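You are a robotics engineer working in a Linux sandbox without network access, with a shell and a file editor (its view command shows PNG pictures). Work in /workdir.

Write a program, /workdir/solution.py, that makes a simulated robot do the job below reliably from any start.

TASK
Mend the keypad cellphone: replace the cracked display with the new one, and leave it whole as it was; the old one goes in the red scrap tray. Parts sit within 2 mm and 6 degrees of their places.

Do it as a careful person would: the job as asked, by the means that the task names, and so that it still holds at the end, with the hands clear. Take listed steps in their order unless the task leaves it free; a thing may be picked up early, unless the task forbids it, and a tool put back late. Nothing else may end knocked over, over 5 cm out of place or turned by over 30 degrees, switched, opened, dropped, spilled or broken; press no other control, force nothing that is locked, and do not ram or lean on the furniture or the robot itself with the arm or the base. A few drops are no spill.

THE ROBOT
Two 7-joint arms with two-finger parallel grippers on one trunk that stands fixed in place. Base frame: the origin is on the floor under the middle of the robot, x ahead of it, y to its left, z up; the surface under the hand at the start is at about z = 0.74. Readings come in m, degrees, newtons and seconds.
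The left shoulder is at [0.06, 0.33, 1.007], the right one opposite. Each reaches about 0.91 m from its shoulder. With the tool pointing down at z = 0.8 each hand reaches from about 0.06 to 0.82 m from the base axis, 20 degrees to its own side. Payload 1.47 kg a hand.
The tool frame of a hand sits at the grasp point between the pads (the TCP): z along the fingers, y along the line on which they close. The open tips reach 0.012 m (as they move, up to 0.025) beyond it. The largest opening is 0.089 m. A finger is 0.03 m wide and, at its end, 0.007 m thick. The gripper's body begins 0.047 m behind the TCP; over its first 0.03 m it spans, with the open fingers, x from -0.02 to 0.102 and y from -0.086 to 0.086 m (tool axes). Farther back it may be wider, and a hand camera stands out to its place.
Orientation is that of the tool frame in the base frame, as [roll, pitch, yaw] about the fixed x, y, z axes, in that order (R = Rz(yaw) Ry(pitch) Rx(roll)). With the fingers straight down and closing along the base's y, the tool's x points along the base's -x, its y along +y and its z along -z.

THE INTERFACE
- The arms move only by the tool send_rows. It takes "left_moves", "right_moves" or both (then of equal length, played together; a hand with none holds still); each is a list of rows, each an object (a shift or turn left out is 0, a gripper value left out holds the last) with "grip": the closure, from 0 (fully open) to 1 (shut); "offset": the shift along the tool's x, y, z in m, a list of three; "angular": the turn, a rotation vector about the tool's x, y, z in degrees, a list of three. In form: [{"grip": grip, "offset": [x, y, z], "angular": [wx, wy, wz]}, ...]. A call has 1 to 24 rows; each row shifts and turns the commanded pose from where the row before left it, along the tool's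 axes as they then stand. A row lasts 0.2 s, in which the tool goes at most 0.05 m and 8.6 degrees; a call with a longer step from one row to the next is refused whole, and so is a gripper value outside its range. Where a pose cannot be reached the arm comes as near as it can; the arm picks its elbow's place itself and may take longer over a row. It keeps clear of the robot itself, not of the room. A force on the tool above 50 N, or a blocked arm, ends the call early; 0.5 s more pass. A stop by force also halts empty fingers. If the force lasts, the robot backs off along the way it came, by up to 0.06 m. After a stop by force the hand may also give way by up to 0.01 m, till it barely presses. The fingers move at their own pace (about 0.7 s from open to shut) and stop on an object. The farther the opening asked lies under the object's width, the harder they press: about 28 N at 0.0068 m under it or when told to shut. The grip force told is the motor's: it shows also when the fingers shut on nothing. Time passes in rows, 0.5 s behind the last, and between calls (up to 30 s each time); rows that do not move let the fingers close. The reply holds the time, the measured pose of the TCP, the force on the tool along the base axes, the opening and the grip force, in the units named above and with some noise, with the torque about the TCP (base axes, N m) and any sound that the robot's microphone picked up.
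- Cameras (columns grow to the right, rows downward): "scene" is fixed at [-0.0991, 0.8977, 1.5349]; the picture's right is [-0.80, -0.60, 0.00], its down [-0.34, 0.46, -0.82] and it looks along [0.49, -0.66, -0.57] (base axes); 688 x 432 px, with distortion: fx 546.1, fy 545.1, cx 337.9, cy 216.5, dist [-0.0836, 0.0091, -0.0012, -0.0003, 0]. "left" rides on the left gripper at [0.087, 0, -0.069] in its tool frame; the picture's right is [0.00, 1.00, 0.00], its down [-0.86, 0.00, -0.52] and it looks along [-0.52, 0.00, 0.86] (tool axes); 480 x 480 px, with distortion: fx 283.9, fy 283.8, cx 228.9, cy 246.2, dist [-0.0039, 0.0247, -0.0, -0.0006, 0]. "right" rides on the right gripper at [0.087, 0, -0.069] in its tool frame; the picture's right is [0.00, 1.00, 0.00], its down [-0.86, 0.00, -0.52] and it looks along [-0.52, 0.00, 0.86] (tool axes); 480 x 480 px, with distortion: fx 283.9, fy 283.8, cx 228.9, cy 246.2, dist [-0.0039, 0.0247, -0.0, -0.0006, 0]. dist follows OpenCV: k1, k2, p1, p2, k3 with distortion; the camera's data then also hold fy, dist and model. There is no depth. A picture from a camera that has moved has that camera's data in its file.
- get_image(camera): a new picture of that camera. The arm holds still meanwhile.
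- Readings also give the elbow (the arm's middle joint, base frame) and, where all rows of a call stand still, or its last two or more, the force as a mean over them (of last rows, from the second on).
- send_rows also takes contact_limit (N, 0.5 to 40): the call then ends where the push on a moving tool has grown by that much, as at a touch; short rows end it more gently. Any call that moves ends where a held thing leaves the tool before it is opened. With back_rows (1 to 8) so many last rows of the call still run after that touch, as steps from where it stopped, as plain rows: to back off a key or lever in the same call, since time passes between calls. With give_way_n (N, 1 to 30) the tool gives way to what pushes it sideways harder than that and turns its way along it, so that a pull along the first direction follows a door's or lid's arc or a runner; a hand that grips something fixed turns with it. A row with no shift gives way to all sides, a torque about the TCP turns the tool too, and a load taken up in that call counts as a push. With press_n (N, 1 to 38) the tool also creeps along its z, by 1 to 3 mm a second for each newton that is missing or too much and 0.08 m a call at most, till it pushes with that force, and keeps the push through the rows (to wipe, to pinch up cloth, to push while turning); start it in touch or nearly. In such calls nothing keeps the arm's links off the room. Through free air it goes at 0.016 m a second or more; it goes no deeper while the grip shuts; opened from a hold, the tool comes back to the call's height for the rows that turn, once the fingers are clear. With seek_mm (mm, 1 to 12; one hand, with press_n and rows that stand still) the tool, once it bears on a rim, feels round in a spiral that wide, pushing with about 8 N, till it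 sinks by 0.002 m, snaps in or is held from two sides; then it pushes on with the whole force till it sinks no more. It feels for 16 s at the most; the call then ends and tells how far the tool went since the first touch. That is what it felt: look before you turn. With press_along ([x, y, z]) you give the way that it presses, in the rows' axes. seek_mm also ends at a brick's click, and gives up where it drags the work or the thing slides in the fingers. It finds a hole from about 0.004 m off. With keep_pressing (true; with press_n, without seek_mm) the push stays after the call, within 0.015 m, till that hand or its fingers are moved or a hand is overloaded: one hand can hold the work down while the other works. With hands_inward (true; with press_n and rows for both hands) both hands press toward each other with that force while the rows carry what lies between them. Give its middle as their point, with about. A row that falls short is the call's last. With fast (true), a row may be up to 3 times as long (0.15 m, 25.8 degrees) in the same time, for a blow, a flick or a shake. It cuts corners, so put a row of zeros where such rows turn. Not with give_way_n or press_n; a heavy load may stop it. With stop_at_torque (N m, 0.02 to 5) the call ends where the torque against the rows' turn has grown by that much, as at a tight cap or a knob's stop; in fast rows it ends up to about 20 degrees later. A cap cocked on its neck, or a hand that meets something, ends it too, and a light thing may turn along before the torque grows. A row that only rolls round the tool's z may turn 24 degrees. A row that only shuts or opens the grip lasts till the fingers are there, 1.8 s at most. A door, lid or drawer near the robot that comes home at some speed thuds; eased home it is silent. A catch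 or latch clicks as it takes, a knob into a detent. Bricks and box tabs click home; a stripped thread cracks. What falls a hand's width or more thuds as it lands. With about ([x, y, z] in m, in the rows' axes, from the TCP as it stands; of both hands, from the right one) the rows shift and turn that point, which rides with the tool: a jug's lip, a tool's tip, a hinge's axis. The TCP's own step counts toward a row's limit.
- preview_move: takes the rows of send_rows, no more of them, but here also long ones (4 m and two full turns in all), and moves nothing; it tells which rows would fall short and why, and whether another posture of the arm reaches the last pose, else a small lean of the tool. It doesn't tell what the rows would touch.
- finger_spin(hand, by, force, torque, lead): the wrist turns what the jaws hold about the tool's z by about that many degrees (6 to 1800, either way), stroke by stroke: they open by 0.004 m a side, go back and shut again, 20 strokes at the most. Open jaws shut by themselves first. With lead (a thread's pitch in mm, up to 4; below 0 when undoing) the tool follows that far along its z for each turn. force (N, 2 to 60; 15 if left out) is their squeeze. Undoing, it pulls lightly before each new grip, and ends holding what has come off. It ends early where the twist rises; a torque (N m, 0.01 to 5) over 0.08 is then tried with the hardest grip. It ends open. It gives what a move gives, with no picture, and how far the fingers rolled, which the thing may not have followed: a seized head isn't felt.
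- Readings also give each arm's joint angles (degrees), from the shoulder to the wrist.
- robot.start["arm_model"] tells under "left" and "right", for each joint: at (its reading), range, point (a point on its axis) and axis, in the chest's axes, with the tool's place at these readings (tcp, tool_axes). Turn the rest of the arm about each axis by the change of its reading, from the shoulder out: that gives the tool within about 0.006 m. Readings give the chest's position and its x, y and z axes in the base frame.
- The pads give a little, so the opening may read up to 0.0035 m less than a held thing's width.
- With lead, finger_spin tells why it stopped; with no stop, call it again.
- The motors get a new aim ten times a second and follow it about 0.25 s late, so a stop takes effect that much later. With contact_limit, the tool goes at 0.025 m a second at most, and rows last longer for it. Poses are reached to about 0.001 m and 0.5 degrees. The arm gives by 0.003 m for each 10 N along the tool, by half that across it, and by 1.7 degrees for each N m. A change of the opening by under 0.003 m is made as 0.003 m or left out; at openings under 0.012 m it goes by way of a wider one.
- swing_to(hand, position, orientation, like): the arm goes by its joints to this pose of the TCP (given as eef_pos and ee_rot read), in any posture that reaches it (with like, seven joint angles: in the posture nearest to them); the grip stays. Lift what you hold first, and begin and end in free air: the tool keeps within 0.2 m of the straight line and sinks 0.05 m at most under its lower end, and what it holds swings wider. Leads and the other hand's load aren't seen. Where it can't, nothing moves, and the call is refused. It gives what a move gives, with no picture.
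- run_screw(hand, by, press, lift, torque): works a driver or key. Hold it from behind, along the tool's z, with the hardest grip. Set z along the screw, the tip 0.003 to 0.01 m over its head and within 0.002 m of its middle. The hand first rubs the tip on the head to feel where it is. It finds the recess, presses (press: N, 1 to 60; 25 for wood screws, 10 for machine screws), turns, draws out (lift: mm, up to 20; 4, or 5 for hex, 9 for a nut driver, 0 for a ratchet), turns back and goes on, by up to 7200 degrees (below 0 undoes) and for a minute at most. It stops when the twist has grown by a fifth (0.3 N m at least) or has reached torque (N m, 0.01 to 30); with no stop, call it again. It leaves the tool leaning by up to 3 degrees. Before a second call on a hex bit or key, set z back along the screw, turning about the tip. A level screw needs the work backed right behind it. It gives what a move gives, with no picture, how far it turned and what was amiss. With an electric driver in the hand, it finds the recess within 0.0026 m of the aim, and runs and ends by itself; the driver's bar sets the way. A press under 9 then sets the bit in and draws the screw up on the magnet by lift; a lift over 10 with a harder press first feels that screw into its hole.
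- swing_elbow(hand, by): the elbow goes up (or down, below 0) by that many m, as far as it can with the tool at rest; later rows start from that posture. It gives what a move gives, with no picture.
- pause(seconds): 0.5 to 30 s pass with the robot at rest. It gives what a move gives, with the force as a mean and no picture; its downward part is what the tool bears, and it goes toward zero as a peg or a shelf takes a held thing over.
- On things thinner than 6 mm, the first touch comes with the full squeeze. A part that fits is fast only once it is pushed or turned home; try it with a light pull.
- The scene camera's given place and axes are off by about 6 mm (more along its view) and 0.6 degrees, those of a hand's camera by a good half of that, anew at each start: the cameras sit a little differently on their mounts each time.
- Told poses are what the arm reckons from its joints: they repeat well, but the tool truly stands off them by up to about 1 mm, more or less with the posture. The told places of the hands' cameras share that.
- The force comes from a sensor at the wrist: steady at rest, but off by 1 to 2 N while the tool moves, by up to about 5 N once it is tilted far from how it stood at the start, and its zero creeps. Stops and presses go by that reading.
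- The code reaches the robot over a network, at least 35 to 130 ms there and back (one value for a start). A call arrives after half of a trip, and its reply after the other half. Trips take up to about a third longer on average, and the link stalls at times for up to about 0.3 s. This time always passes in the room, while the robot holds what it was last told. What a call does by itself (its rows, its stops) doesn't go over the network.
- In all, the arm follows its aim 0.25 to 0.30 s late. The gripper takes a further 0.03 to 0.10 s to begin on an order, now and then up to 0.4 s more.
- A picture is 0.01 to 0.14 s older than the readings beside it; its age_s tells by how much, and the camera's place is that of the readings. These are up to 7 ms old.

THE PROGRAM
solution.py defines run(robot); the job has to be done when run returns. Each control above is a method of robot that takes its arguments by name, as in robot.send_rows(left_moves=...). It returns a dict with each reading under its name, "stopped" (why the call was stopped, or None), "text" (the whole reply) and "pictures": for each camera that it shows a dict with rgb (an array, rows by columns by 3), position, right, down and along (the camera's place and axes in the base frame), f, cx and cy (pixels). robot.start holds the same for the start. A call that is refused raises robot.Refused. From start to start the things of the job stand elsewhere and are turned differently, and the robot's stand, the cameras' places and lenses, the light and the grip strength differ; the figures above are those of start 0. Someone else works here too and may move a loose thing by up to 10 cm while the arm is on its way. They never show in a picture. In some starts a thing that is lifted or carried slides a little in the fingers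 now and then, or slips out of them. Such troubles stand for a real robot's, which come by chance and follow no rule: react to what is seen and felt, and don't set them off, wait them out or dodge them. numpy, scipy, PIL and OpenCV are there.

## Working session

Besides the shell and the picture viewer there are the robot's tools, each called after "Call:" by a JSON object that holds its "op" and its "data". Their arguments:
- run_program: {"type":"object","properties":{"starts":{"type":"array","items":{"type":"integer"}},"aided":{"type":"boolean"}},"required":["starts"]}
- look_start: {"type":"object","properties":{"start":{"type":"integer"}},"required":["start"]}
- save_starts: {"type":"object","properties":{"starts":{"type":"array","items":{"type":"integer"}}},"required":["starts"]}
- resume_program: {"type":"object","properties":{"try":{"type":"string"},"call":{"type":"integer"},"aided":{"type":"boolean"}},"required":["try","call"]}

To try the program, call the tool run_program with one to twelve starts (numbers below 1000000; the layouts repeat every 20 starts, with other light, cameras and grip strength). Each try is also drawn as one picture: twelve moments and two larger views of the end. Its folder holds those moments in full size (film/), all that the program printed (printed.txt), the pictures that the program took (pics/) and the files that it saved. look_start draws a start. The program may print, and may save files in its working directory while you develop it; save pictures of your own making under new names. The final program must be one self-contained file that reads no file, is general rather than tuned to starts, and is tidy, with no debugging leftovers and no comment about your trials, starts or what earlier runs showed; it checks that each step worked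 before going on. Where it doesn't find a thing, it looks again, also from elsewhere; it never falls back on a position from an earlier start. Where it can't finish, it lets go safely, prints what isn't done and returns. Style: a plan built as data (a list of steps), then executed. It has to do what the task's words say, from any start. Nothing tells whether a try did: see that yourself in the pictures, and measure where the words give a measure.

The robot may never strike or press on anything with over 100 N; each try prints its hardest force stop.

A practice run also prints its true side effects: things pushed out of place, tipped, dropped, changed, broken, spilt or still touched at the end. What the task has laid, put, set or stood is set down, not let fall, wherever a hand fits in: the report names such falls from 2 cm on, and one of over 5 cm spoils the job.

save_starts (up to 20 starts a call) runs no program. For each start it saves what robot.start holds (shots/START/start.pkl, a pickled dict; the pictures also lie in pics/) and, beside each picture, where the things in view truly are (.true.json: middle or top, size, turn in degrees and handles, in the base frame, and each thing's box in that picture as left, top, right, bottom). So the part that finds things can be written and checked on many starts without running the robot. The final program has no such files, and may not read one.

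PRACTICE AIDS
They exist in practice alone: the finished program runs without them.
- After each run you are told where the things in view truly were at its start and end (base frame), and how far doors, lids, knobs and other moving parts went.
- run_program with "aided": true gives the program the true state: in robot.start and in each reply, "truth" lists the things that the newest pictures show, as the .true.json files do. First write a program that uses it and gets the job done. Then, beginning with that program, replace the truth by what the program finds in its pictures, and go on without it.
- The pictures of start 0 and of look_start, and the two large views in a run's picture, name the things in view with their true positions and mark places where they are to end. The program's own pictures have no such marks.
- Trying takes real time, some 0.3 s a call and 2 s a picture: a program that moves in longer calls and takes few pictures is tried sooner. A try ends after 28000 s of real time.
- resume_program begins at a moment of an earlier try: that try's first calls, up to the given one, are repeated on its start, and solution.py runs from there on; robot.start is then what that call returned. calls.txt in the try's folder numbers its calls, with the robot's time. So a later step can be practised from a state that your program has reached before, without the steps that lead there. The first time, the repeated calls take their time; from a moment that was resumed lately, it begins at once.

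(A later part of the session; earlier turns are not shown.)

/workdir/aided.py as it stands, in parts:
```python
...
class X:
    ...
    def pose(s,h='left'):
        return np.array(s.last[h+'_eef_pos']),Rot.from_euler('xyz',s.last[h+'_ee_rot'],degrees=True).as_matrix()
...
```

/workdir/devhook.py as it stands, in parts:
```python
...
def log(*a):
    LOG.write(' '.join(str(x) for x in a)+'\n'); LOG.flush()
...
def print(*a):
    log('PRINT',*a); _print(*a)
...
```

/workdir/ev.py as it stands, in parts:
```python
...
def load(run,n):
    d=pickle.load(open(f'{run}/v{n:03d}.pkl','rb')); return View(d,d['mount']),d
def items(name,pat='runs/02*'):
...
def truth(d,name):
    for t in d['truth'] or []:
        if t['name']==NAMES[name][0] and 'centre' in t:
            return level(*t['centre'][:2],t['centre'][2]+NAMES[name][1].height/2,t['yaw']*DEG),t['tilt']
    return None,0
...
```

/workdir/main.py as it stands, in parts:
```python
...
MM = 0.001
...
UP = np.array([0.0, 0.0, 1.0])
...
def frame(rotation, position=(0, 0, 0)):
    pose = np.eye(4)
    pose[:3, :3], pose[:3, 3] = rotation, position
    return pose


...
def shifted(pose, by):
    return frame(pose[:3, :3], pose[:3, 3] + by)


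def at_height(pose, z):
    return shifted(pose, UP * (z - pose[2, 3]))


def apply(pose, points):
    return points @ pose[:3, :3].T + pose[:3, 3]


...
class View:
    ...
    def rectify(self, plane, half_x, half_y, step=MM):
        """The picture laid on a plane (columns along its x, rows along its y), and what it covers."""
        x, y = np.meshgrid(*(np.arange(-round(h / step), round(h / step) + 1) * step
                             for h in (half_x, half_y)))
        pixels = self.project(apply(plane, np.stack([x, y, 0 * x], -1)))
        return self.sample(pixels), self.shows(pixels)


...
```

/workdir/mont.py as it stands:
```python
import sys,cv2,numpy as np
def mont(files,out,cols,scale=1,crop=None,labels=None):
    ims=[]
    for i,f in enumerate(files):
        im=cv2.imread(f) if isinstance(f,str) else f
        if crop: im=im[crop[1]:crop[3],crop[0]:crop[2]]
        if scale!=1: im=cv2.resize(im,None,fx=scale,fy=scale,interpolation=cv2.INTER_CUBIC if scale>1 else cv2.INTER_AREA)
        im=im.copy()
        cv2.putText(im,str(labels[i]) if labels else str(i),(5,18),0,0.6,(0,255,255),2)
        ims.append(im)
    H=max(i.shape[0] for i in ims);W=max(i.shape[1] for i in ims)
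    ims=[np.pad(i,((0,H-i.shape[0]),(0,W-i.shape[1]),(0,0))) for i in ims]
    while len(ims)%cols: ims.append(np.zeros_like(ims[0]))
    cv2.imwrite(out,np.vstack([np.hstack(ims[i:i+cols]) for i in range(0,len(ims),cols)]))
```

Call:
{"op": "run_program", "data": {"starts": [0,3,5,6,7,8,9,10,11,14,15,16], "aided": true}}

```text
start 0: the program ran to its end; ended at 194 s after 148 calls; force stops 0; side effects: none; picture: runs/025_start0/film.png
truly, at the start (base frame, m): new display middle [0.343, 0.19, 0.755], turned -85.0 degrees; steel display retainer middle [0.458, 0.043, 0.775], turned -90.0 degrees; blue keypad cover middle [0.458, 0.017, 0.777], turned -90.0 degrees; cracked display middle [0.458, 0.043, 0.775], turned -90.0 degrees; red scrap tray top [0.463, -0.151, 0.744], turned -90.0 degrees; red scrap tray middle [0.463, -0.151, 0.752], turned -90.0 degrees; small parts board middle [0.415, 0.196, 0.746], turned -85.0 degrees; screen spray bottle middle [0.473, 0.33, 0.797], turned -90.0 degrees; teal spray cap middle [0.328, 0.332, 0.758], turned 90.0 degrees; black spray nozzle middle [0.393, 0.335, 0.748], turned 90.0 degrees; keypad cellphone leaflet middle [0.696, 0.097, 0.873], turned -89.0 degrees
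truly, at the end (base frame, m): new display middle [0.419, 0.105, 0.748], turned -91.0 degrees; steel display retainer middle [0.408, -0.022, 0.747], turned -91.0 degrees; blue keypad cover middle [0.348, -0.002, 0.744], turned -90.0 degrees; cracked display middle [0.464, -0.129, 0.746], turned -96.0 degrees; red scrap tray top [0.463, -0.151, 0.744], turned -90.0 degrees; small parts board middle [0.415, 0.196, 0.746], turned -85.0 degrees; screen spray bottle middle [0.473, 0.33, 0.797], turned -90.0 degrees; black spray nozzle middle [0.393, 0.335, 0.748], turned 90.0 degrees; teal spray cap middle [0.328, 0.332, 0.758], turned 90.0 degrees; keypad cellphone leaflet middle [0.696, 0.097, 0.873], turned -89.0 degrees; red scrap tray middle [0.463, -0.151, 0.752], turned -90.0 degrees

start 3: the program ran to its end; ended at 105 s after 70 calls; force stops 0; side effects: none; picture: runs/025_start3/film.png
truly, at the start (base frame, m): new display middle [0.354, 0.187, 0.755], turned -93.0 degrees; steel display retainer middle [0.408, 0.043, 0.775], turned -90.0 degrees; blue keypad cover middle [0.408, 0.017, 0.777], turned -90.0 degrees; cracked display middle [0.408, 0.043, 0.775], turned -90.0 degrees; red scrap tray top [0.413, -0.151, 0.744], turned -90.0 degrees; screen spray bottle middle [0.423, 0.33, 0.797], turned -90.0 degrees; small parts board middle [0.425, 0.183, 0.746], turned -93.0 degrees; red scrap tray middle [0.413, -0.151, 0.752], turned -90.0 degrees; black spray nozzle middle [0.343, 0.335, 0.748], turned 90.0 degrees; teal spray cap middle [0.278, 0.332, 0.758], turned 90.0 degrees; keypad cellphone leaflet middle [0.664, 0.081, 0.873], turned -92.0 degrees
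truly, at the end (base frame, m): new display middle [0.354, 0.187, 0.755], turned -93.0 degrees; steel display retainer middle [0.394, 0.023, 0.778], turned -90.0 degrees; blue keypad cover middle [0.298, -0.004, 0.744], turned -90.0 degrees; cracked display middle [0.408, 0.043, 0.775], turned -90.0 degrees; red scrap tray top [0.413, -0.151, 0.744], turned -90.0 degrees; small parts board middle [0.425, 0.183, 0.746], turned -93.0 degrees; red scrap tray middle [0.413, -0.151, 0.752], turned -90.0 degrees; screen spray bottle middle [0.423, 0.33, 0.797], turned -90.0 degrees; keypad cellphone leaflet middle [0.664, 0.081, 0.873], turned -92.0 degrees; black spray nozzle middle [0.343, 0.335, 0.748], turned 90.0 degrees; teal spray cap middle [0.278, 0.332, 0.758], turned 90.0 degrees

start 5: the program ran to its end; ended at 185 s after 132 calls; force stops 0; side effects: none; picture: runs/025_start5/film.png
truly, at the start (base frame, m): new display middle [0.323, 0.197, 0.755], turned -85.0 degrees; steel display retainer middle [0.408, 0.043, 0.775], turned -90.0 degrees; blue keypad cover middle [0.408, 0.017, 0.777], turned -90.0 degrees; cracked display middle [0.408, 0.043, 0.775], turned -90.0 degrees; red scrap tray top [0.413, -0.151, 0.744], turned -90.0 degrees; red scrap tray middle [0.413, -0.151, 0.752], turned -90.0 degrees; screen spray bottle middle [0.423, 0.33, 0.797], turned -90.0 degrees; small parts board middle [0.395, 0.204, 0.746], turned -85.0 degrees; keypad cellphone leaflet middle [0.67, 0.01, 0.873], turned -85.0 degrees; black spray nozzle middle [0.343, 0.335, 0.748], turned 90.0 degrees; teal spray cap middle [0.278, 0.332, 0.758], turned 90.0 degrees
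truly, at the end (base frame, m): new display middle [0.37, 0.085, 0.749], turned -115.0 degrees; steel display retainer middle [0.355, -0.029, 0.746], turned -91.0 degrees; blue keypad cover middle [0.298, -0.002, 0.744], turned -90.0 degrees; cracked display middle [0.411, -0.138, 0.746], turned -95.0 degrees; red scrap tray top [0.413, -0.151, 0.744], turned -90.0 degrees; small parts board middle [0.395, 0.204, 0.746], turned -85.0 degrees; screen spray bottle middle [0.423, 0.33, 0.797], turned -90.0 degrees; black spray nozzle middle [0.343, 0.335, 0.748], turned 90.0 degrees; teal spray cap middle [0.278, 0.332, 0.758], turned 90.0 degrees; red scrap tray middle [0.413, -0.151, 0.752], turned -90.0 degrees; keypad cellphone leaflet middle [0.67, 0.01, 0.873], turned -85.0 degrees

start 6: the program ran to its end; ended at 175 s after 131 calls; force stops 0; side effects: none; picture: runs/025_start6/film.png
truly, at the start (base frame, m): new display middle [0.297, 0.115, 0.755], turned -73.0 degrees; steel display retainer middle [0.408, -0.007, 0.775], turned -90.0 degrees; blue keypad cover middle [0.408, -0.033, 0.777], turned -90.0 degrees; cracked display middle [0.408, -0.007, 0.775], turned -90.0 degrees; red scrap tray top [0.413, -0.201, 0.744], turned -90.0 degrees; screen spray bottle middle [0.423, 0.28, 0.797], turned -90.0 degrees; red scrap tray middle [0.413, -0.201, 0.752], turned -90.0 degrees; small parts board middle [0.366, 0.136, 0.746], turned -73.0 degrees; black spray nozzle middle [0.343, 0.285, 0.748], turned 90.0 degrees; keypad cellphone leaflet middle [0.65, 0.043, 0.873], turned -92.0 degrees; teal spray cap middle [0.278, 0.282, 0.758], turned 90.0 degrees
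truly, at the end (base frame, m):

start 7: the program ran to its end; ended at 191 s after 142 calls; force stops 0; side effects: none; picture: runs/025_start7/film.png
truly, at the start (base frame, m): new display middle [0.392, 0.274, 0.755], turned -97.0 degrees; steel display retainer middle [0.458, 0.093, 0.775], turned -90.0 degrees; blue keypad cover middle [0.458, 0.067, 0.777], turned -90.0 degrees; cracked display middle [0.458, 0.093, 0.775], turned -90.0 degrees; red scrap tray top [0.463, -0.101, 0.744], turned -90.0 degrees; red scrap tray middle [0.463, -0.101, 0.752], turned -90.0 degrees; screen spray bottle middle [0.473, 0.38, 0.797], turned -90.0 degrees; teal spray cap middle [0.328, 0.382, 0.758], turned 90.0 degrees; black spray nozzle middle [0.393, 0.385, 0.748], turned 90.0 degrees; small parts board middle [0.463, 0.266, 0.746], turned -97.0 degrees; keypad cellphone leaflet middle [0.708, 0.115, 0.873], turned -88.0 degrees
truly, at the end (base frame, m): new display middle [0.411, 0.207, 0.745], turned -97.0 degrees; red scrap tray top [0.463, -0.101, 0.744], turned -90.0 degrees; small parts board middle [0.463, 0.266, 0.746], turned -97.0 degrees; screen spray bottle middle [0.473, 0.38, 0.797], turned -90.0 degrees; black spray nozzle middle [0.393, 0.385, 0.748], turned 90.0 degrees; teal spray cap middle [0.328, 0.382, 0.758], turned 90.0 degrees; keypad cellphone leaflet middle [0.708, 0.115, 0.873], turned -88.0 degrees; red scrap tray middle [0.463, -0.101, 0.752], turned -90.0 degrees

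start 8: the program ran to its end; ended at 179 s after 134 calls; force stops 0; side effects: none; picture: runs/025_start8/film.png
truly, at the start (base frame, m): new display middle [0.382, 0.139, 0.755], turned -88.0 degrees; steel display retainer middle [0.458, -0.007, 0.775], turned -90.0 degrees; blue keypad cover middle [0.458, -0.033, 0.777], turned -90.0 degrees; cracked display middle [0.458, -0.007, 0.775], turned -90.0 degrees; red scrap tray top [0.463, -0.201, 0.744], turned -90.0 degrees; screen spray bottle middle [0.473, 0.28, 0.797], turned -90.0 degrees; red scrap tray middle [0.463, -0.201, 0.752], turned -90.0 degrees; teal spray cap middle [0.328, 0.282, 0.758], turned 90.0 degrees; small parts board middle [0.454, 0.141, 0.746], turned -88.0 degrees; black spray nozzle middle [0.393, 0.285, 0.748], turned 90.0 degrees
truly, at the end (base frame, m): new display middle [0.427, 0.066, 0.749], turned -118.0 degrees; steel display retainer middle [0.404, -0.076, 0.746], turned -90.0 degrees; blue keypad cover middle [0.347, -0.052, 0.744], turned -90.0 degrees; cracked display middle [0.47, -0.133, 0.747], turned -90.0 degrees; red scrap tray top [0.463, -0.201, 0.744], turned -90.0 degrees; small parts board middle [0.454, 0.141, 0.746], turned -88.0 degrees; screen spray bottle middle [0.473, 0.28, 0.797], turned -90.0 degrees; black spray nozzle middle [0.393, 0.285, 0.748], turned 90.0 degrees; teal spray cap middle [0.328, 0.282, 0.758], turned 90.0 degrees; keypad cellphone leaflet middle [0.725, -0.045, 0.873], turned -98.0 degrees; red scrap tray middle [0.463, -0.201, 0.752], turned -90.0 degrees

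start 9: the program ran to its end; ended at 186 s after 135 calls; force stops 0; side effects: none; picture: runs/025_start9/film.png
truly, at the start (base frame, m): new display middle [0.34, 0.078, 0.755], turned -79.0 degrees; steel display retainer middle [0.408, -0.057, 0.775], turned -90.0 degrees; blue keypad cover middle [0.408, -0.083, 0.777], turned -90.0 degrees; cracked display middle [0.408, -0.057, 0.775], turned -90.0 degrees; red scrap tray top [0.413, -0.251, 0.744], turned -90.0 degrees; screen spray bottle middle [0.423, 0.23, 0.797], turned -90.0 degrees; small parts board middle [0.41, 0.092, 0.746], turned -79.0 degrees; red scrap tray middle [0.413, -0.251, 0.752], turned -90.0 degrees; keypad cellphone leaflet middle [0.669, -0.038, 0.873], turned -82.0 degrees; black spray nozzle middle [0.343, 0.235, 0.748], turned 90.0 degrees; teal spray cap middle [0.278, 0.232, 0.758], turned 90.0 degrees
truly, at the end (base frame, m): new display middle [0.359, -0.037, 0.746], turned -100.0 degrees; steel display retainer middle [0.357, -0.124, 0.747], turned -88.0 degrees; blue keypad cover middle [0.298, -0.102, 0.744], turned -90.0 degrees; cracked display middle [0.408, -0.126, 0.777], turned -84.0 degrees; red scrap tray top [0.413, -0.251, 0.744], turned -90.0 degrees; small parts board middle [0.41, 0.092, 0.746], turned -79.0 degrees; screen spray bottle middle [0.423, 0.23, 0.797], turned -90.0 degrees; black spray nozzle middle [0.343, 0.235, 0.748], turned 90.0 degrees; teal spray cap middle [0.278, 0.232, 0.758], turned 90.0 degrees; red scrap tray middle [0.413, -0.251, 0.752], turned -90.0 degrees; keypad cellphone leaflet middle [0.669, -0.038, 0.873], turned -82.0 degrees

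start 10: the program ran to its end; ended at 160 s after 121 calls; force stops 0; side effects: none; picture: runs/025_start10/film.png
truly, at the start (base frame, m): new display middle [0.274, 0.175, 0.755], turned -82.0 degrees; steel display retainer middle [0.408, 0.043, 0.775], turned -90.0 degrees; blue keypad cover middle [0.408, 0.017, 0.777], turned -90.0 degrees; cracked display middle [0.408, 0.043, 0.775], turned -90.0 degrees; red scrap tray top [0.413, -0.151, 0.744], turned -90.0 degrees; screen spray bottle middle [0.423, 0.33, 0.797], turned -90.0 degrees; small parts board middle [0.345, 0.185, 0.746], turned -82.0 degrees; keypad cellphone leaflet middle [0.667, 0.058, 0.873], turned -92.0 degrees; black spray nozzle middle [0.343, 0.335, 0.748], turned 90.0 degrees; red scrap tray middle [0.413, -0.151, 0.752], turned -90.0 degrees; teal spray cap middle [0.278, 0.332, 0.758], turned 90.0 degrees
truly, at the end (base frame, m):

start 11: the program ran to its end; ended at 184 s after 136 calls; force stops 0; side effects: none; picture: runs/025_start11/film.png
truly, at the start (base frame, m): new display middle [0.366, 0.179, 0.755], turned -101.0 degrees; steel display retainer middle [0.408, 0.043, 0.775], turned -90.0 degrees; blue keypad cover middle [0.408, 0.017, 0.777], turned -90.0 degrees; cracked display middle [0.408, 0.043, 0.775], turned -90.0 degrees; red scrap tray top [0.413, -0.151, 0.744], turned -90.0 degrees; small parts board middle [0.437, 0.166, 0.746], turned -101.0 degrees; screen spray bottle middle [0.423, 0.33, 0.797], turned -90.0 degrees; red scrap tray middle [0.413, -0.151, 0.752], turned -90.0 degrees; black spray nozzle middle [0.343, 0.335, 0.748], turned 90.0 degrees; keypad cellphone leaflet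 middle [0.686, 0.019, 0.873], turned -89.0 degrees; teal spray cap middle [0.278, 0.332, 0.758], turned 90.0 degrees
truly, at the end (base frame, m): new display middle [0.398, 0.116, 0.749], turned -67.0 degrees; steel display retainer middle [0.359, -0.022, 0.747], turned -88.0 degrees; blue keypad cover middle [0.259, 0.062, 0.744], turned -90.0 degrees; cracked display middle [0.409, 0.005, 0.776], turned -89.0 degrees; red scrap tray top [0.413, -0.151, 0.744], turned -90.0 degrees; small parts board middle [0.437, 0.166, 0.746], turned -101.0 degrees; screen spray bottle middle [0.423, 0.33, 0.797], turned -90.0 degrees; black spray nozzle middle [0.343, 0.335, 0.748], turned 90.0 degrees; teal spray cap middle [0.278, 0.332, 0.758], turned 90.0 degrees; keypad cellphone leaflet middle [0.686, 0.019, 0.873], turned -89.0 degrees; red scrap tray middle [0.413, -0.151, 0.752], turned -90.0 degrees

start 14: the program ran to its end; ended at 172 s after 134 calls; force stops 0; side effects: none; picture: runs/025_start14/film.png
truly, at the start (base frame, m): new display middle [0.313, 0.22, 0.755], turned -74.0 degrees; steel display retainer middle [0.408, 0.093, 0.775], turned -90.0 degrees; blue keypad cover middle [0.408, 0.067, 0.777], turned -90.0 degrees; cracked display middle [0.408, 0.093, 0.775], turned -90.0 degrees; red scrap tray top [0.413, -0.101, 0.744], turned -90.0 degrees; red scrap tray middle [0.413, -0.101, 0.752], turned -90.0 degrees; screen spray bottle middle [0.423, 0.38, 0.797], turned -90.0 degrees; small parts board middle [0.383, 0.241, 0.746], turned -74.0 degrees; keypad cellphone leaflet middle [0.688, 0.097, 0.873], turned -96.0 degrees; black spray nozzle middle [0.343, 0.385, 0.748], turned 90.0 degrees; teal spray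 cap middle [0.278, 0.382, 0.758], turned 90.0 degrees
truly, at the end (base frame, m): new display middle [0.345, 0.177, 0.747], turned -78.0 degrees; blue keypad cover middle [0.297, 0.048, 0.744], turned -90.0 degrees; small parts board middle [0.383, 0.241, 0.746], turned -74.0 degrees; screen spray bottle middle [0.423, 0.38, 0.797], turned -90.0 degrees; black spray nozzle middle [0.343, 0.385, 0.748], turned 90.0 degrees; teal spray cap middle [0.278, 0.382, 0.758], turned 90.0 degrees; red scrap tray middle [0.413, -0.101, 0.752], turned -90.0 degrees; keypad cellphone leaflet middle [0.688, 0.097, 0.873], turned -96.0 degrees

start 15: the program ran to its end; ended at 178 s after 127 calls; force stops 0; side effects: none; picture: runs/025_start15/film.png
truly, at the start (base frame, m): new display middle [0.349, 0.167, 0.755], turned -80.0 degrees; steel display retainer middle [0.408, 0.043, 0.775], turned -90.0 degrees; blue keypad cover middle [0.408, 0.017, 0.777], turned -90.0 degrees; cracked display middle [0.408, 0.043, 0.775], turned -90.0 degrees; red scrap tray top [0.413, -0.151, 0.744], turned -90.0 degrees; screen spray bottle middle [0.423, 0.33, 0.797], turned -90.0 degrees; red scrap tray middle [0.413, -0.151, 0.752], turned -90.0 degrees; small parts board middle [0.42, 0.179, 0.746], turned -80.0 degrees; black spray nozzle middle [0.343, 0.335, 0.748], turned 90.0 degrees; teal spray cap middle [0.278, 0.332, 0.758], turned 90.0 degrees; keypad cellphone leaflet middle [0.667, 0.02, 0.873], turned -86.0 degrees
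truly, at the end (base frame, m): new display middle [0.363, 0.13, 0.747], turned -81.0 degrees; steel display retainer middle [0.369, 0.016, 0.755], turned -90.0 degrees; blue keypad cover middle [0.298, -0.003, 0.744], turned -90.0 degrees; small parts board middle [0.42, 0.179, 0.746], turned -80.0 degrees; screen spray bottle middle [0.423, 0.33, 0.797], turned -90.0 degrees; black spray nozzle middle [0.343, 0.335, 0.748], turned 90.0 degrees; teal spray cap middle [0.278, 0.332, 0.758], turned 90.0 degrees; keypad cellphone leaflet middle [0.667, 0.02, 0.873], turned -86.0 degrees; red scrap tray middle [0.413, -0.152, 0.752], turned -90.0 degrees

start 16: the program ran to its end; ended at 178 s after 127 calls; force stops 0; side effects: none; picture: runs/025_start16/film.png
truly, at the start (base frame, m): new display middle [0.334, 0.266, 0.755], turned -103.0 degrees; steel display retainer middle [0.458, 0.093, 0.775], turned -90.0 degrees; blue keypad cover middle [0.458, 0.067, 0.777], turned -90.0 degrees; cracked display middle [0.458, 0.093, 0.775], turned -90.0 degrees; red scrap tray top [0.463, -0.101, 0.744], turned -90.0 degrees; screen spray bottle middle [0.473, 0.38, 0.797], turned -90.0 degrees; small parts board middle [0.404, 0.249, 0.746], turned -103.0 degrees; black spray nozzle middle [0.393, 0.385, 0.748], turned 90.0 degrees; teal spray cap middle [0.328, 0.382, 0.758], turned 90.0 degrees; keypad cellphone leaflet middle [0.717, 0.135, 0.873], turned -94.0 degrees; red scrap tray middle [0.463, -0.101, 0.752], turned -90.0 degrees
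truly, at the end (base frame, m): new display middle [0.401, 0.174, 0.745], turned -95.0 degrees; blue keypad cover middle [0.348, 0.048, 0.744], turned -90.0 degrees; small parts board middle [0.404, 0.249, 0.746], turned -103.0 degrees; screen spray bottle middle [0.473, 0.38, 0.797], turned -90.0 degrees; black spray nozzle middle [0.393, 0.385, 0.748], turned 90.0 degrees; teal spray cap middle [0.328, 0.382, 0.758], turned 90.0 degrees; keypad cellphone leaflet middle [0.717, 0.135, 0.873], turned -94.0 degrees; red scrap tray middle [0.463, -0.101, 0.752], turned -90.0 degrees
```

```bash
cd /workdir && grep -E "DROP|PRINT" runs/025*/log.txt | sed 's/runs.025_//; s/.log.txt:DROP//' | sort -k2,3 -s
```

```text
start0 cracked display  in0 f0.80 at [146.   7.   6.  -6.] tilt 0 z [4. 8.] v 114 117
start10 cracked display unseen
start11 cracked display  in0 f0.17 at [11.  1. 36.  1.] tilt 2 z [33. 38.] v 103 106
start14 cracked display  in0 f0.35 at [39.  0. 36.  0.] tilt 5 z [33. 40.] v 101 104
start15 cracked display  in0 f0.66 at [101.  10.   8.  -1.] tilt 14 z [ 0. 13.] v 95 98
start16 cracked display  in0 f0.50 at [90.  2. 17. -6.] tilt 53 z [ 0. 34.] v 97 100
start5 cracked display  in0 f0.83 at [155.   3.   7.  -5.] tilt 0 z [4. 8.] v 104 107
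start6 cracked display unseen
start7 cracked display  in0 f0.23 at [14. -0. 36. -0.] tilt 2 z [33. 38.] v 105 108
start8 cracked display  in0 f0.53 at [100.  13.   8.   0.] tilt 14 z [ 0. 13.] v 105 108
start9 cracked display  in0 f0.36 at [43.  0. 38.  6.] tilt 5 z [33. 40.] v 108 111
start0 new display      in0 f0.69 at [-88. -40.   8.  -1.] tilt 24 z [ 0. 16.] v 145 148
start10 new display unseen
start11 new display      in0 f0.54 at [-100.  -10.    9.   23.] tilt 5 z [ 5. 13.] v 133 136
start14 new display      in0 f0.34 at [-111.  -64.    7.   12.] tilt 0 z [5. 9.] v 131 134
start15 new display      in0 f0.19 at [-114.  -44.    8.    9.] tilt 0 z [5. 9.] v 124 127
start16 new display      in0 f0.51 at [-107.  -57.    5.   -5.] tilt 8 z [0. 9.] v 124 127
start5 new display      in0 f0.73 at [-68. -38.  10. -25.] tilt 19 z [ 0. 18.] v 129 132
start6 new display unseen
start7 new display      in0 f0.36 at [-140.  -47.    5.   -7.] tilt 11 z [ 0. 11.] v 139 142
start8 new display      in0 f0.51 at [-99. -30.  10. -28.] tilt 5 z [ 5. 13.] v 131 134
start9 new display      in0 f0.74 at [-46. -49.   7. -10.] tilt 166 z [ 0. 13.] v 132 135
start0 retainer         in0 f0.42 at [ 39. -50.   7.  -1.] tilt 13 z [ 0. 13.] v 80 83
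start11 retainer         in0 f0.41 at [ 38. -49.   7.   2.] tilt 13 z [ 0. 14.] v 76 79
start14 retainer         in0 f0.39 at [ 35. -78.   6.   2.] tilt 168 z [ 0. 12.] v 67 70
start16 retainer         in0 f0.19 at [ 15. -57.   7.  28.] tilt 171 z [ 0. 13.] v 65 68
start3 retainer         in0 f0.16 at [ -6. -15.  38.  -0.] tilt 2 z [35. 42.] v 67 70
start5 retainer         in0 f0.48 at [ 46. -53.   7.  -1.] tilt 13 z [ 0. 13.] v 74 77
start15 retainer         in1 f0.78 at [  1. -38.  16.  -0.] tilt 45 z [ 0. 31.] v 73 76
start7 retainer         in1 f0.78 at [  4. -34.  18.  -1.] tilt 64 z [ 0. 37.] v 79 82
start8 retainer         in1 f0.50 at [ 43. -53.   7.   0.] tilt 12 z [ 0. 13.] v 78 81
start9 retainer         in1 f0.57 at [ 41. -51.   8.   2.] tilt 13 z [ 0. 13.] v 83 86
start10 retainer unseen
start6 retainer unseen
```

```bash
cd /workdir && cat > dm.py <<'E'
import pickle,glob,re,sys
from mont import mont
ims=[];lab=[]
for f in sorted(glob.glob(sys.argv[1]+'/log.txt')):
    for l in open(f):
        m=re.match(r'DROP (\S+).*tilt (\d+).* v (\d+) (\d+)',l)
        if m and int(m.group(2))>int(sys.argv[2]):
            r=f.split('/')[1]; d=pickle.load(open(f'runs/{r}/v{int(m.group(4)):03d}.pkl','rb')); ims.append(d['rgb'][:,:,::-1]); lab.append(f'{r[9:]} {m.group(1)} t{m.group(2)}')
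o=sorted(range(len(ims)),key=lambda i:lab[i].split()[1])
mont([ims[i] for i in o],'my/m.png',7,1.0,(100,10,370,270),labels=[lab[i] for i in o])
E
python3 dm.py 'runs/025*' 1; grep -h -B1 -A3 unseen runs/025_start6/log.txt | head -12 | cut -c1-150
```

```text
    [64] t98.2 ['heard: pop'] w 0.0387 F [ 0.2 -0.4 -0.2]
DROP retainer unseen
   see v77 cracked display [408.32  -6.98 776.99] y-89.62 t0.0 1 [1.   0.68 0.65 0.58] seat [-0.27  0.2   0.03  0.02]
   two-view cracked display [408.06  -7.07 776.86] y-89.50 t0.0 q [1.] d [ 0.08 -0.25 -0.13] second q 1.00
   feel False z 801.9 to 801.3 [ 0.3 -0.6 -0.3]
   gripped 0.0328 [408.2  -9.  801.9] y-89.90 t13.7 [ 0.4 -0.4 -0.4]
DROP cracked display unseen
   see v107 new display [297.08 114.96 756.98] y-72.96 t0.0 1 [1.   0.88 0.71 0.6 ] 
   see v109 new display [296.98 114.99 757.  ] y-72.82 t0.0 1 [1.   0.88 0.59 0.59] 
   two-view new display [296.36 114.72 756.81] y-73.02 t0.0 q [0.82 0.81] d [ 0.08 -0.67 -0.19] second q 1.00
--
   gripped 0.0328 [296.9 113.4 781.3] y-73.00 t13.9 [ 0.  -0.4 -0.2]
```

View /workdir/my/m.png

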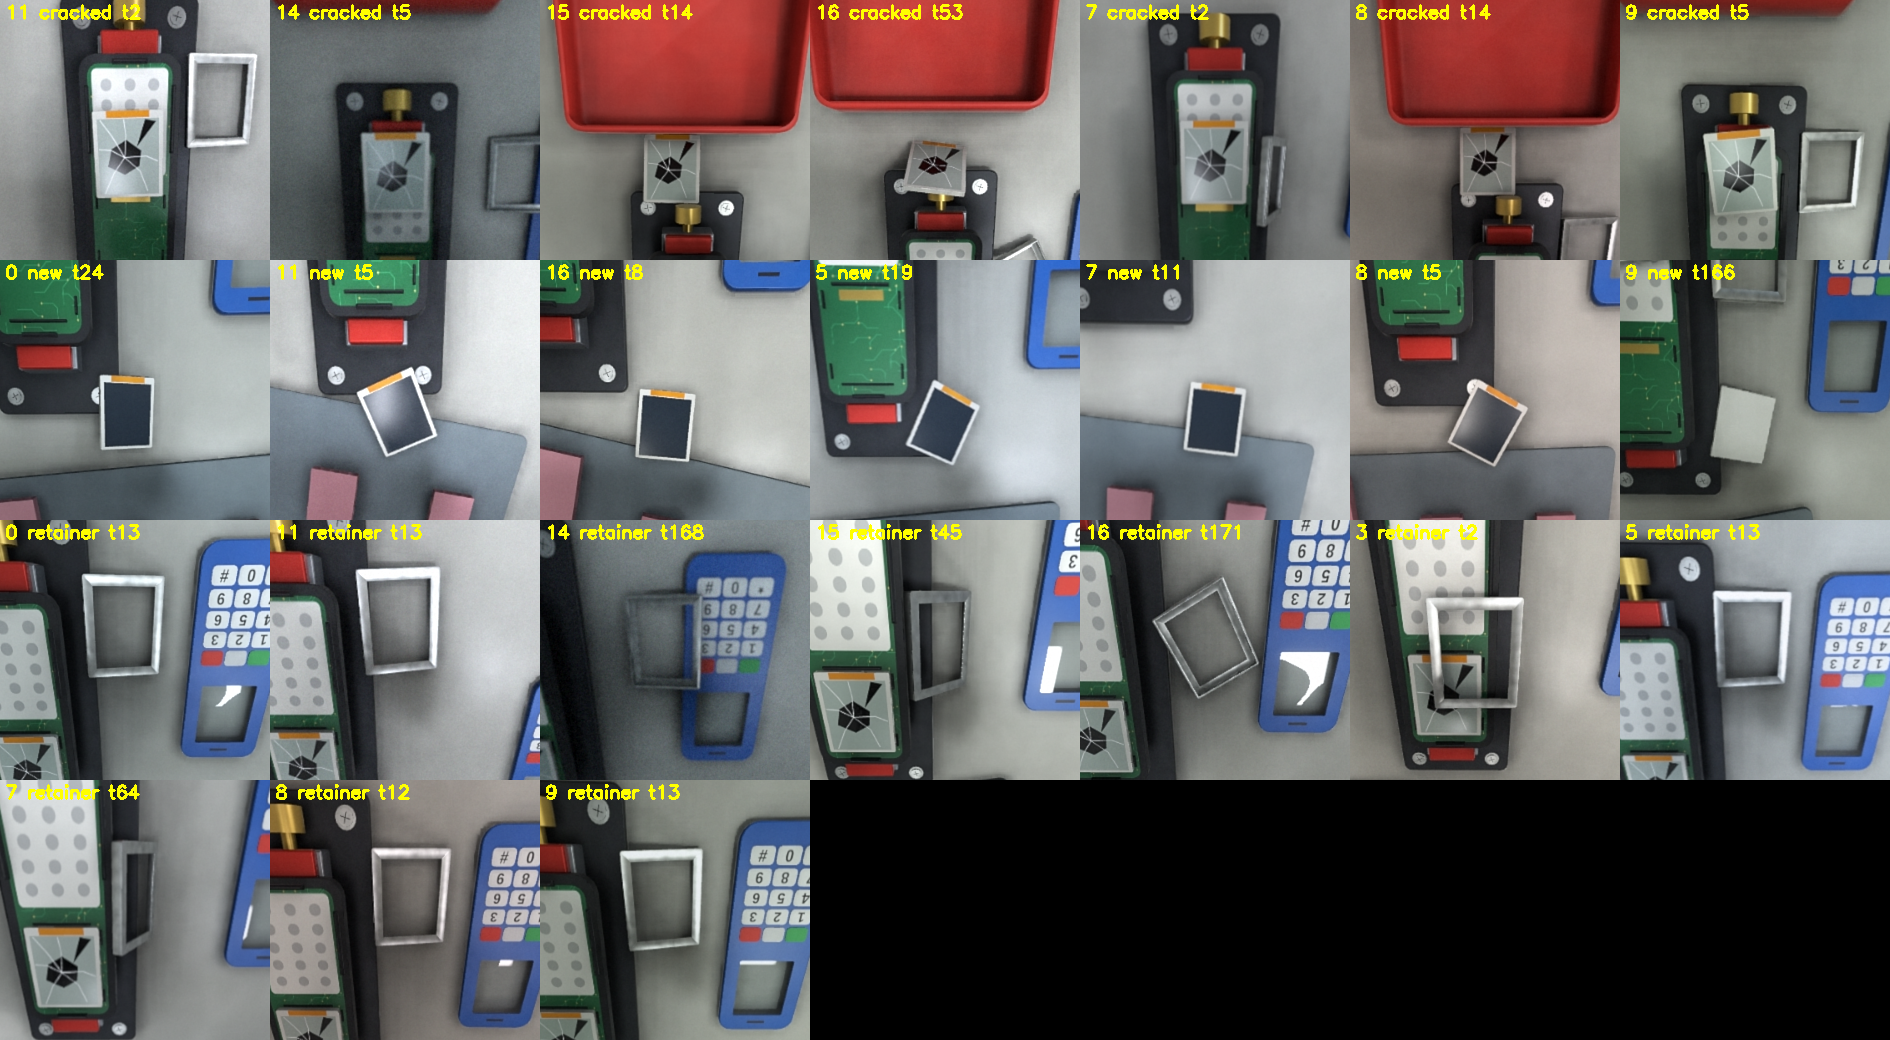

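```bash
cd /workdir && python3 - <<'E'
import pickle,numpy as np,cv2
from ev import *
s=pickle.load(open('shots/0/start.pkl','rb'))
for h in ('left','right'):
    m=s['arm_model'][h]
    print(h,[ (j['at'],j['range']) for j in m['joints']] if 'joints' in m else m)
# finger profile on the plane x=+15 mm of the tool, and the holder from above
run='runs/025_start9'; its=items('retainer',run); phone=its[0][3]
ims=[]
for n in (its[0][1],):
    v,d=load(run,n); print(d['w'])
    P=d['pose']@frame(np.array([[0,0,1],[1,0,0],[0,1,0.]]),[0.015,0.03,-0.005])
    im,ok=v.rectify(P,0.04,0.04,0.125*MM); im=np.clip(im*2,0,255).astype(np.uint8)[:,:,::-1].copy()
    for k in range(0,641,80):
        cv2.line(im,(k,0),(k,640),(0,255,255),1); cv2.line(im,(0,k),(640,k),(0,255,255),1)
        cv2.putText(im,'%d'%(k/8-10),(k+2,12),0,0.45,(0,0,255),1); cv2.putText(im,'%d'%(k/8-45),(2,k-2),0,0.45,(0,0,255),1)
    ims.append(im)
v,d=load(run,25)
for h in (0.008,0.030):
    im,ok=v.rectify(at_height(phone,phone[2,3]-0.04+h),0.11,0.0534,MM/3); im=np.clip(im*1.6,0,255).astype(np.uint8)[:320,:,::-1].copy()
    for k in range(0,661,30): cv2.line(im,(k,0),(k,8),(0,255,255),1); cv2.putText(im,'%d'%(k/3-110),(k,20),0,0.3,(0,0,255),1)
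    for k in range(10,320,30): cv2.line(im,(0,k),(8,k),(0,255,255),1); cv2.putText(im,'%d'%((k-160)/3),(10,k),0,0.3,(0,0,255),1)
    ims.append(im)
cv2.imwrite('my/m.png',np.hstack([ims[0][:640],np.vstack(ims[1:])]))
E
```

```text
left {'at': [61.31, -27.37, -23.07, 119.44, -10.41, 86.07, -138.7], 'range': [[-175.0, 175.0], [-116.0, 118.0], [-175.0, 175.0], [-3.0, 181.0], [-175.0, 175.0], [-95.0, 178.0], [-175.0, 175.0]], 'point': [[0.06, 0.33, 0.0], [0.06, 0.33, 0.0], [-0.0047, 0.4481, 0.2602], [0.034, 0.4204, 0.2824], [0.3038, 0.2019, 0.3351], [0.3038, 0.2019, 0.3351], [0.3609, 0.1517, 0.2381]], 'axis': [[0.0, 0.0, -1.0], [0.8772, 0.4801, 0.0], [0.2207, -0.4032, -0.8881], [0.64, 0.747, -0.1801], [-0.7495, 0.6585, 0.0682], [0.6601, 0.7512, 0.0001], [-0.0003, 0.0002, 1.0]], 'slides': [False, False, False, False, False, False, False], 'tcp': [0.361, 0.1517, 0.0883], 'tool_axes': [[-1.0, 0.0001, -0.0003], [0.0001, 1.0, -0.0002], [0.0003, -0.0002, -1.0]]}
right {'at': [86.09, -21.05, -50.81, 112.32, -16.4, 81.64, -140.27], 'range': [[-175.0, 175.0], [-116.0, 118.0], [-175.0, 175.0], [-3.0, 181.0], [-175.0, 175.0], [-95.0, 178.0], [-175.0, 175.0]], 'point': [[0.06, -0.33, 0.0], [0.06, -0.33, 0.0], [0.0528, -0.435, 0.2734], [0.0955, -0.4069, 0.2854], [0.3786, -0.2005, 0.3095], [0.3786, -0.2005, 0.3095], [0.4373, -0.1521, 0.2125]], 'axis': [[0.0, 0.0, 1.0], [-0.9977, 0.0682, 0.0], [-0.0245, -0.3584, 0.9332], [-0.5811, 0.7647, 0.2784], [0.7618, 0.6315, -0.1445], [-0.6383, 0.7698, -0.001], [0.0013, -0.0003, -1.0]], 'slides': [False, False, False, False, False, False, False], 'tcp': [0.4375, -0.1521, 0.0627], 'tool_axes': [[-1.0, 0.0011, -0.0013], [0.0011, 1.0, -0.0003], [0.0013, -0.0003, -1.0]]}
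0.0479Traceback (most recent call last):
  File "<stdin>", line 18, in <module>
  File "/workdir/ev.py", line 9, in load
    d=pickle.load(open(f'{run}/v{n:03d}.pkl','rb')); return View(d,d['mount']),d
                  ~~~~^^^^^^^^^^^^^^^^^^^^^^^^^^^^
FileNotFoundError: [Errno 2] No such file or directory: 'runs/025_start9/v025.pkl'
```

View /workdir/my/m.png

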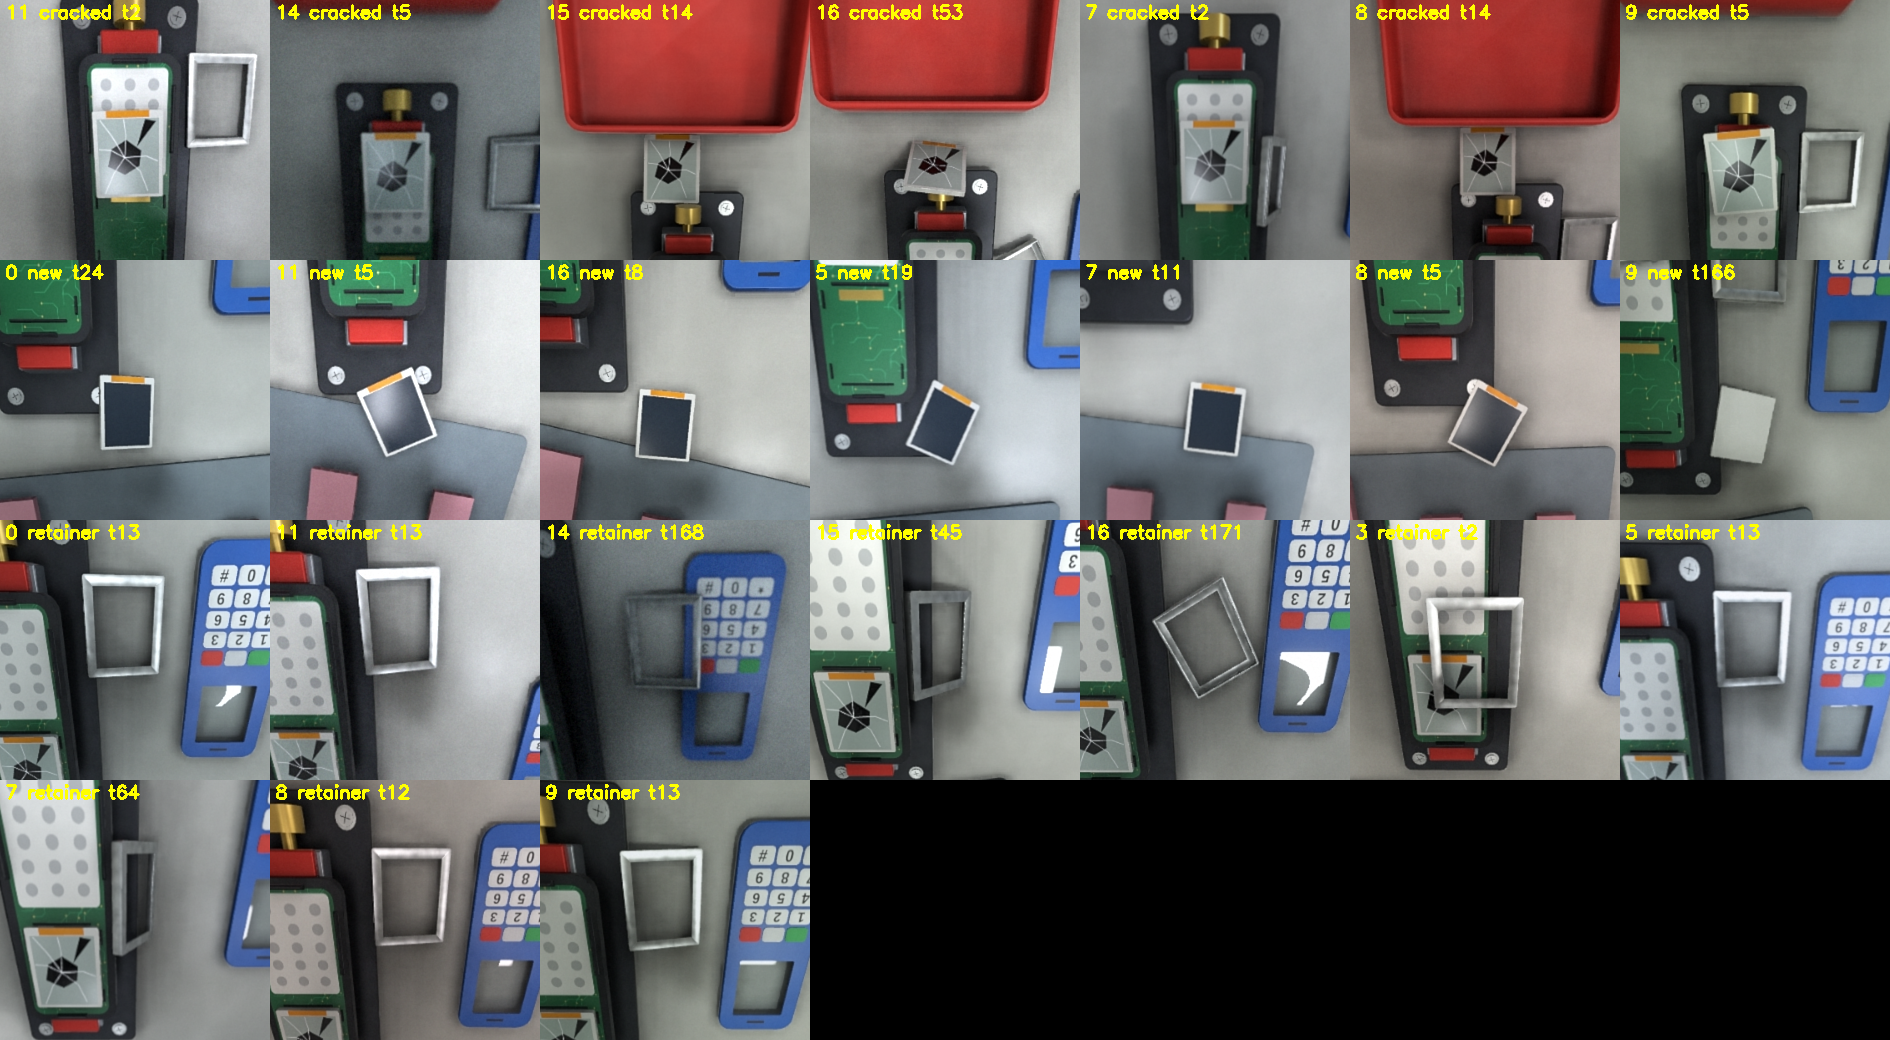

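```bash
cd /workdir && python3 - <<'E'
import pickle,numpy as np,cv2
from ev import *
run='runs/022_start13'; its=items('retainer',run); phone=its[0][3]
ims=[]
v,d=load(run,200); print(d['w'])
P=d['pose']@frame(np.array([[0,0,1],[1,0,0],[0,1,0.]]),[0.015,0.03,-0.005])
im,ok=v.rectify(P,0.04,0.04,0.125*MM); im=np.clip(im*2,0,255).astype(np.uint8)[:,:,::-1].copy()
for k in range(0,641,80):
    cv2.line(im,(k,0),(k,640),(0,255,255),1); cv2.line(im,(0,k),(640,k),(0,255,255),1)
    cv2.putText(im,'%d'%(k/8-10),(k+2,12),0,0.45,(0,0,255),1); cv2.putText(im,'%d'%(k/8-45),(2,k-2),0,0.45,(0,0,255),1)
ims.append(im)
v,d=load(run,items('new display',run)[0][1])
for h in (0.008,0.030):
    im,ok=v.rectify(at_height(phone,phone[2,3]-0.04+h),0.11,0.0534,MM/3); im=np.clip(im*1.6,0,255).astype(np.uint8)[:320,:,::-1].copy()
    for k in range(0,661,30): cv2.line(im,(k,0),(k,8),(0,255,255),1); cv2.putText(im,'%d'%(k/3-110),(k,20),0,0.3,(0,0,255),1)
    for k in range(10,320,30): cv2.line(im,(0,k),(8,k),(0,255,255),1); cv2.putText(im,'%d'%((k-160)/3),(10,k),0,0.3,(0,0,255),1)
    ims.append(im)
cv2.imwrite('my/m.png',np.hstack([ims[0][:640],np.vstack(ims[1:])]))
print(apply(np.linalg.inv(phone),v.pose[:3,3]))
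E
```

```text
0.0479
[ 0.22119325 -0.06731227  0.29503511]
```

View /workdir/my/m.png

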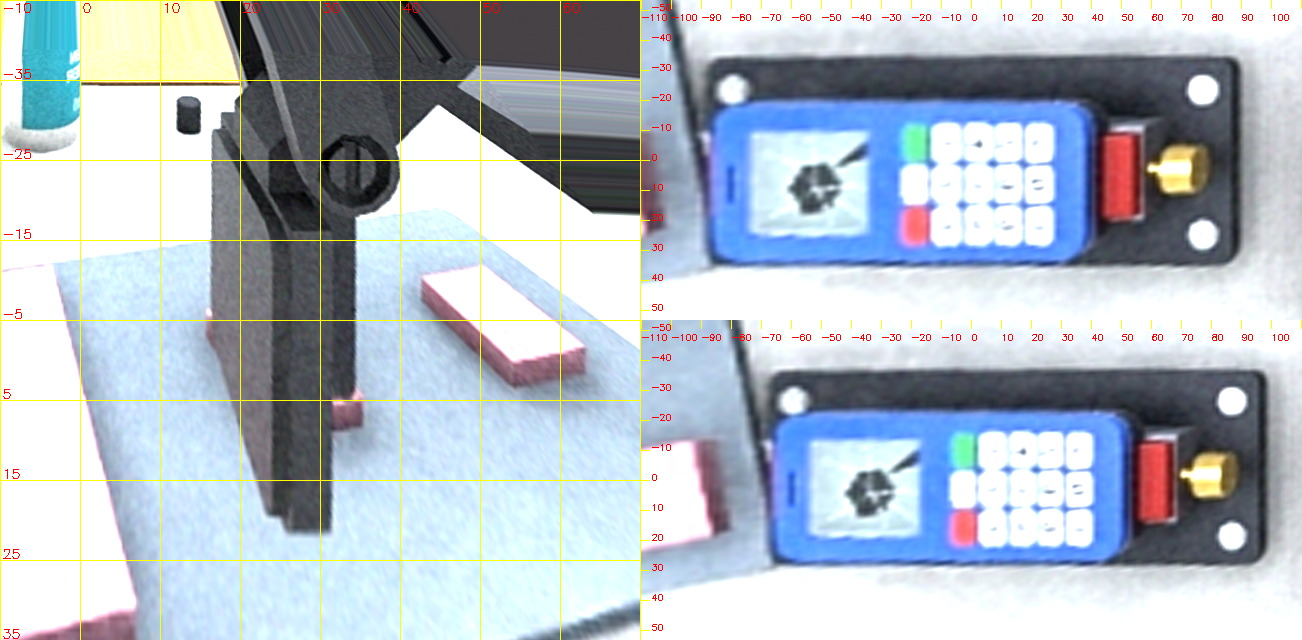

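```bash
cd /workdir && cat > t9.py <<'E'
from ev import *
from mont import mont
ims=[];labs=[]
for run,n,name in (('025_start14',70,'retainer'),('025_start16',68,'retainer'),('025_start0',83,'retainer'),('025_start15',76,'retainer'),('025_start7',82,'retainer'),('025_start9',135,'new display'),('024_start12',135,'cracked display'),('025_start16',100,'cracked display')):
    v,d=load('runs/'+run,n); T,tl=truth(d,name)
    im,_=v.rectify(T,0.034,0.034,0.15*MM); im=np.clip(im*170/np.percentile(im,85),0,255).astype(np.uint8)[:,:,::-1].copy(); ims.append(im); labs.append('%s t%d'%(run[4:],tl))
mont(ims,'my/m1.png',4,1,None,labels=labs)
v,d=load('runs/024_start3',60); T,tl=truth(d,'cover'); out=[]
for dz in (0,-0.006):
    im,_=v.rectify(shifted(T,UP*dz),0.07,0.035,0.2*MM); im=np.clip(im,0,255).astype(np.uint8)[:,:,::-1].copy()
    for k in range(0,701,50): cv2.line(im,(k,0),(k,10),(0,255,255),1); cv2.putText(im,'%d'%(k/5-70),(k,22),0,0.4,(0,0,255),1)
    for k in range(25,351,50): cv2.line(im,(0,k),(10,k),(0,255,255),1); cv2.putText(im,'%d'%(k/5-35),(12,k),0,0.4,(0,0,255),1)
    out.append(im)
a=cv2.imread('my/m1.png'); b=np.hstack(out); b=np.pad(b,((0,0),(0,a.shape[1]-b.shape[1]),(0,0)))
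cv2.imwrite('my/m.png',np.vstack([a,b]))
E
python3 t9.py
```

```text
(no output)
```

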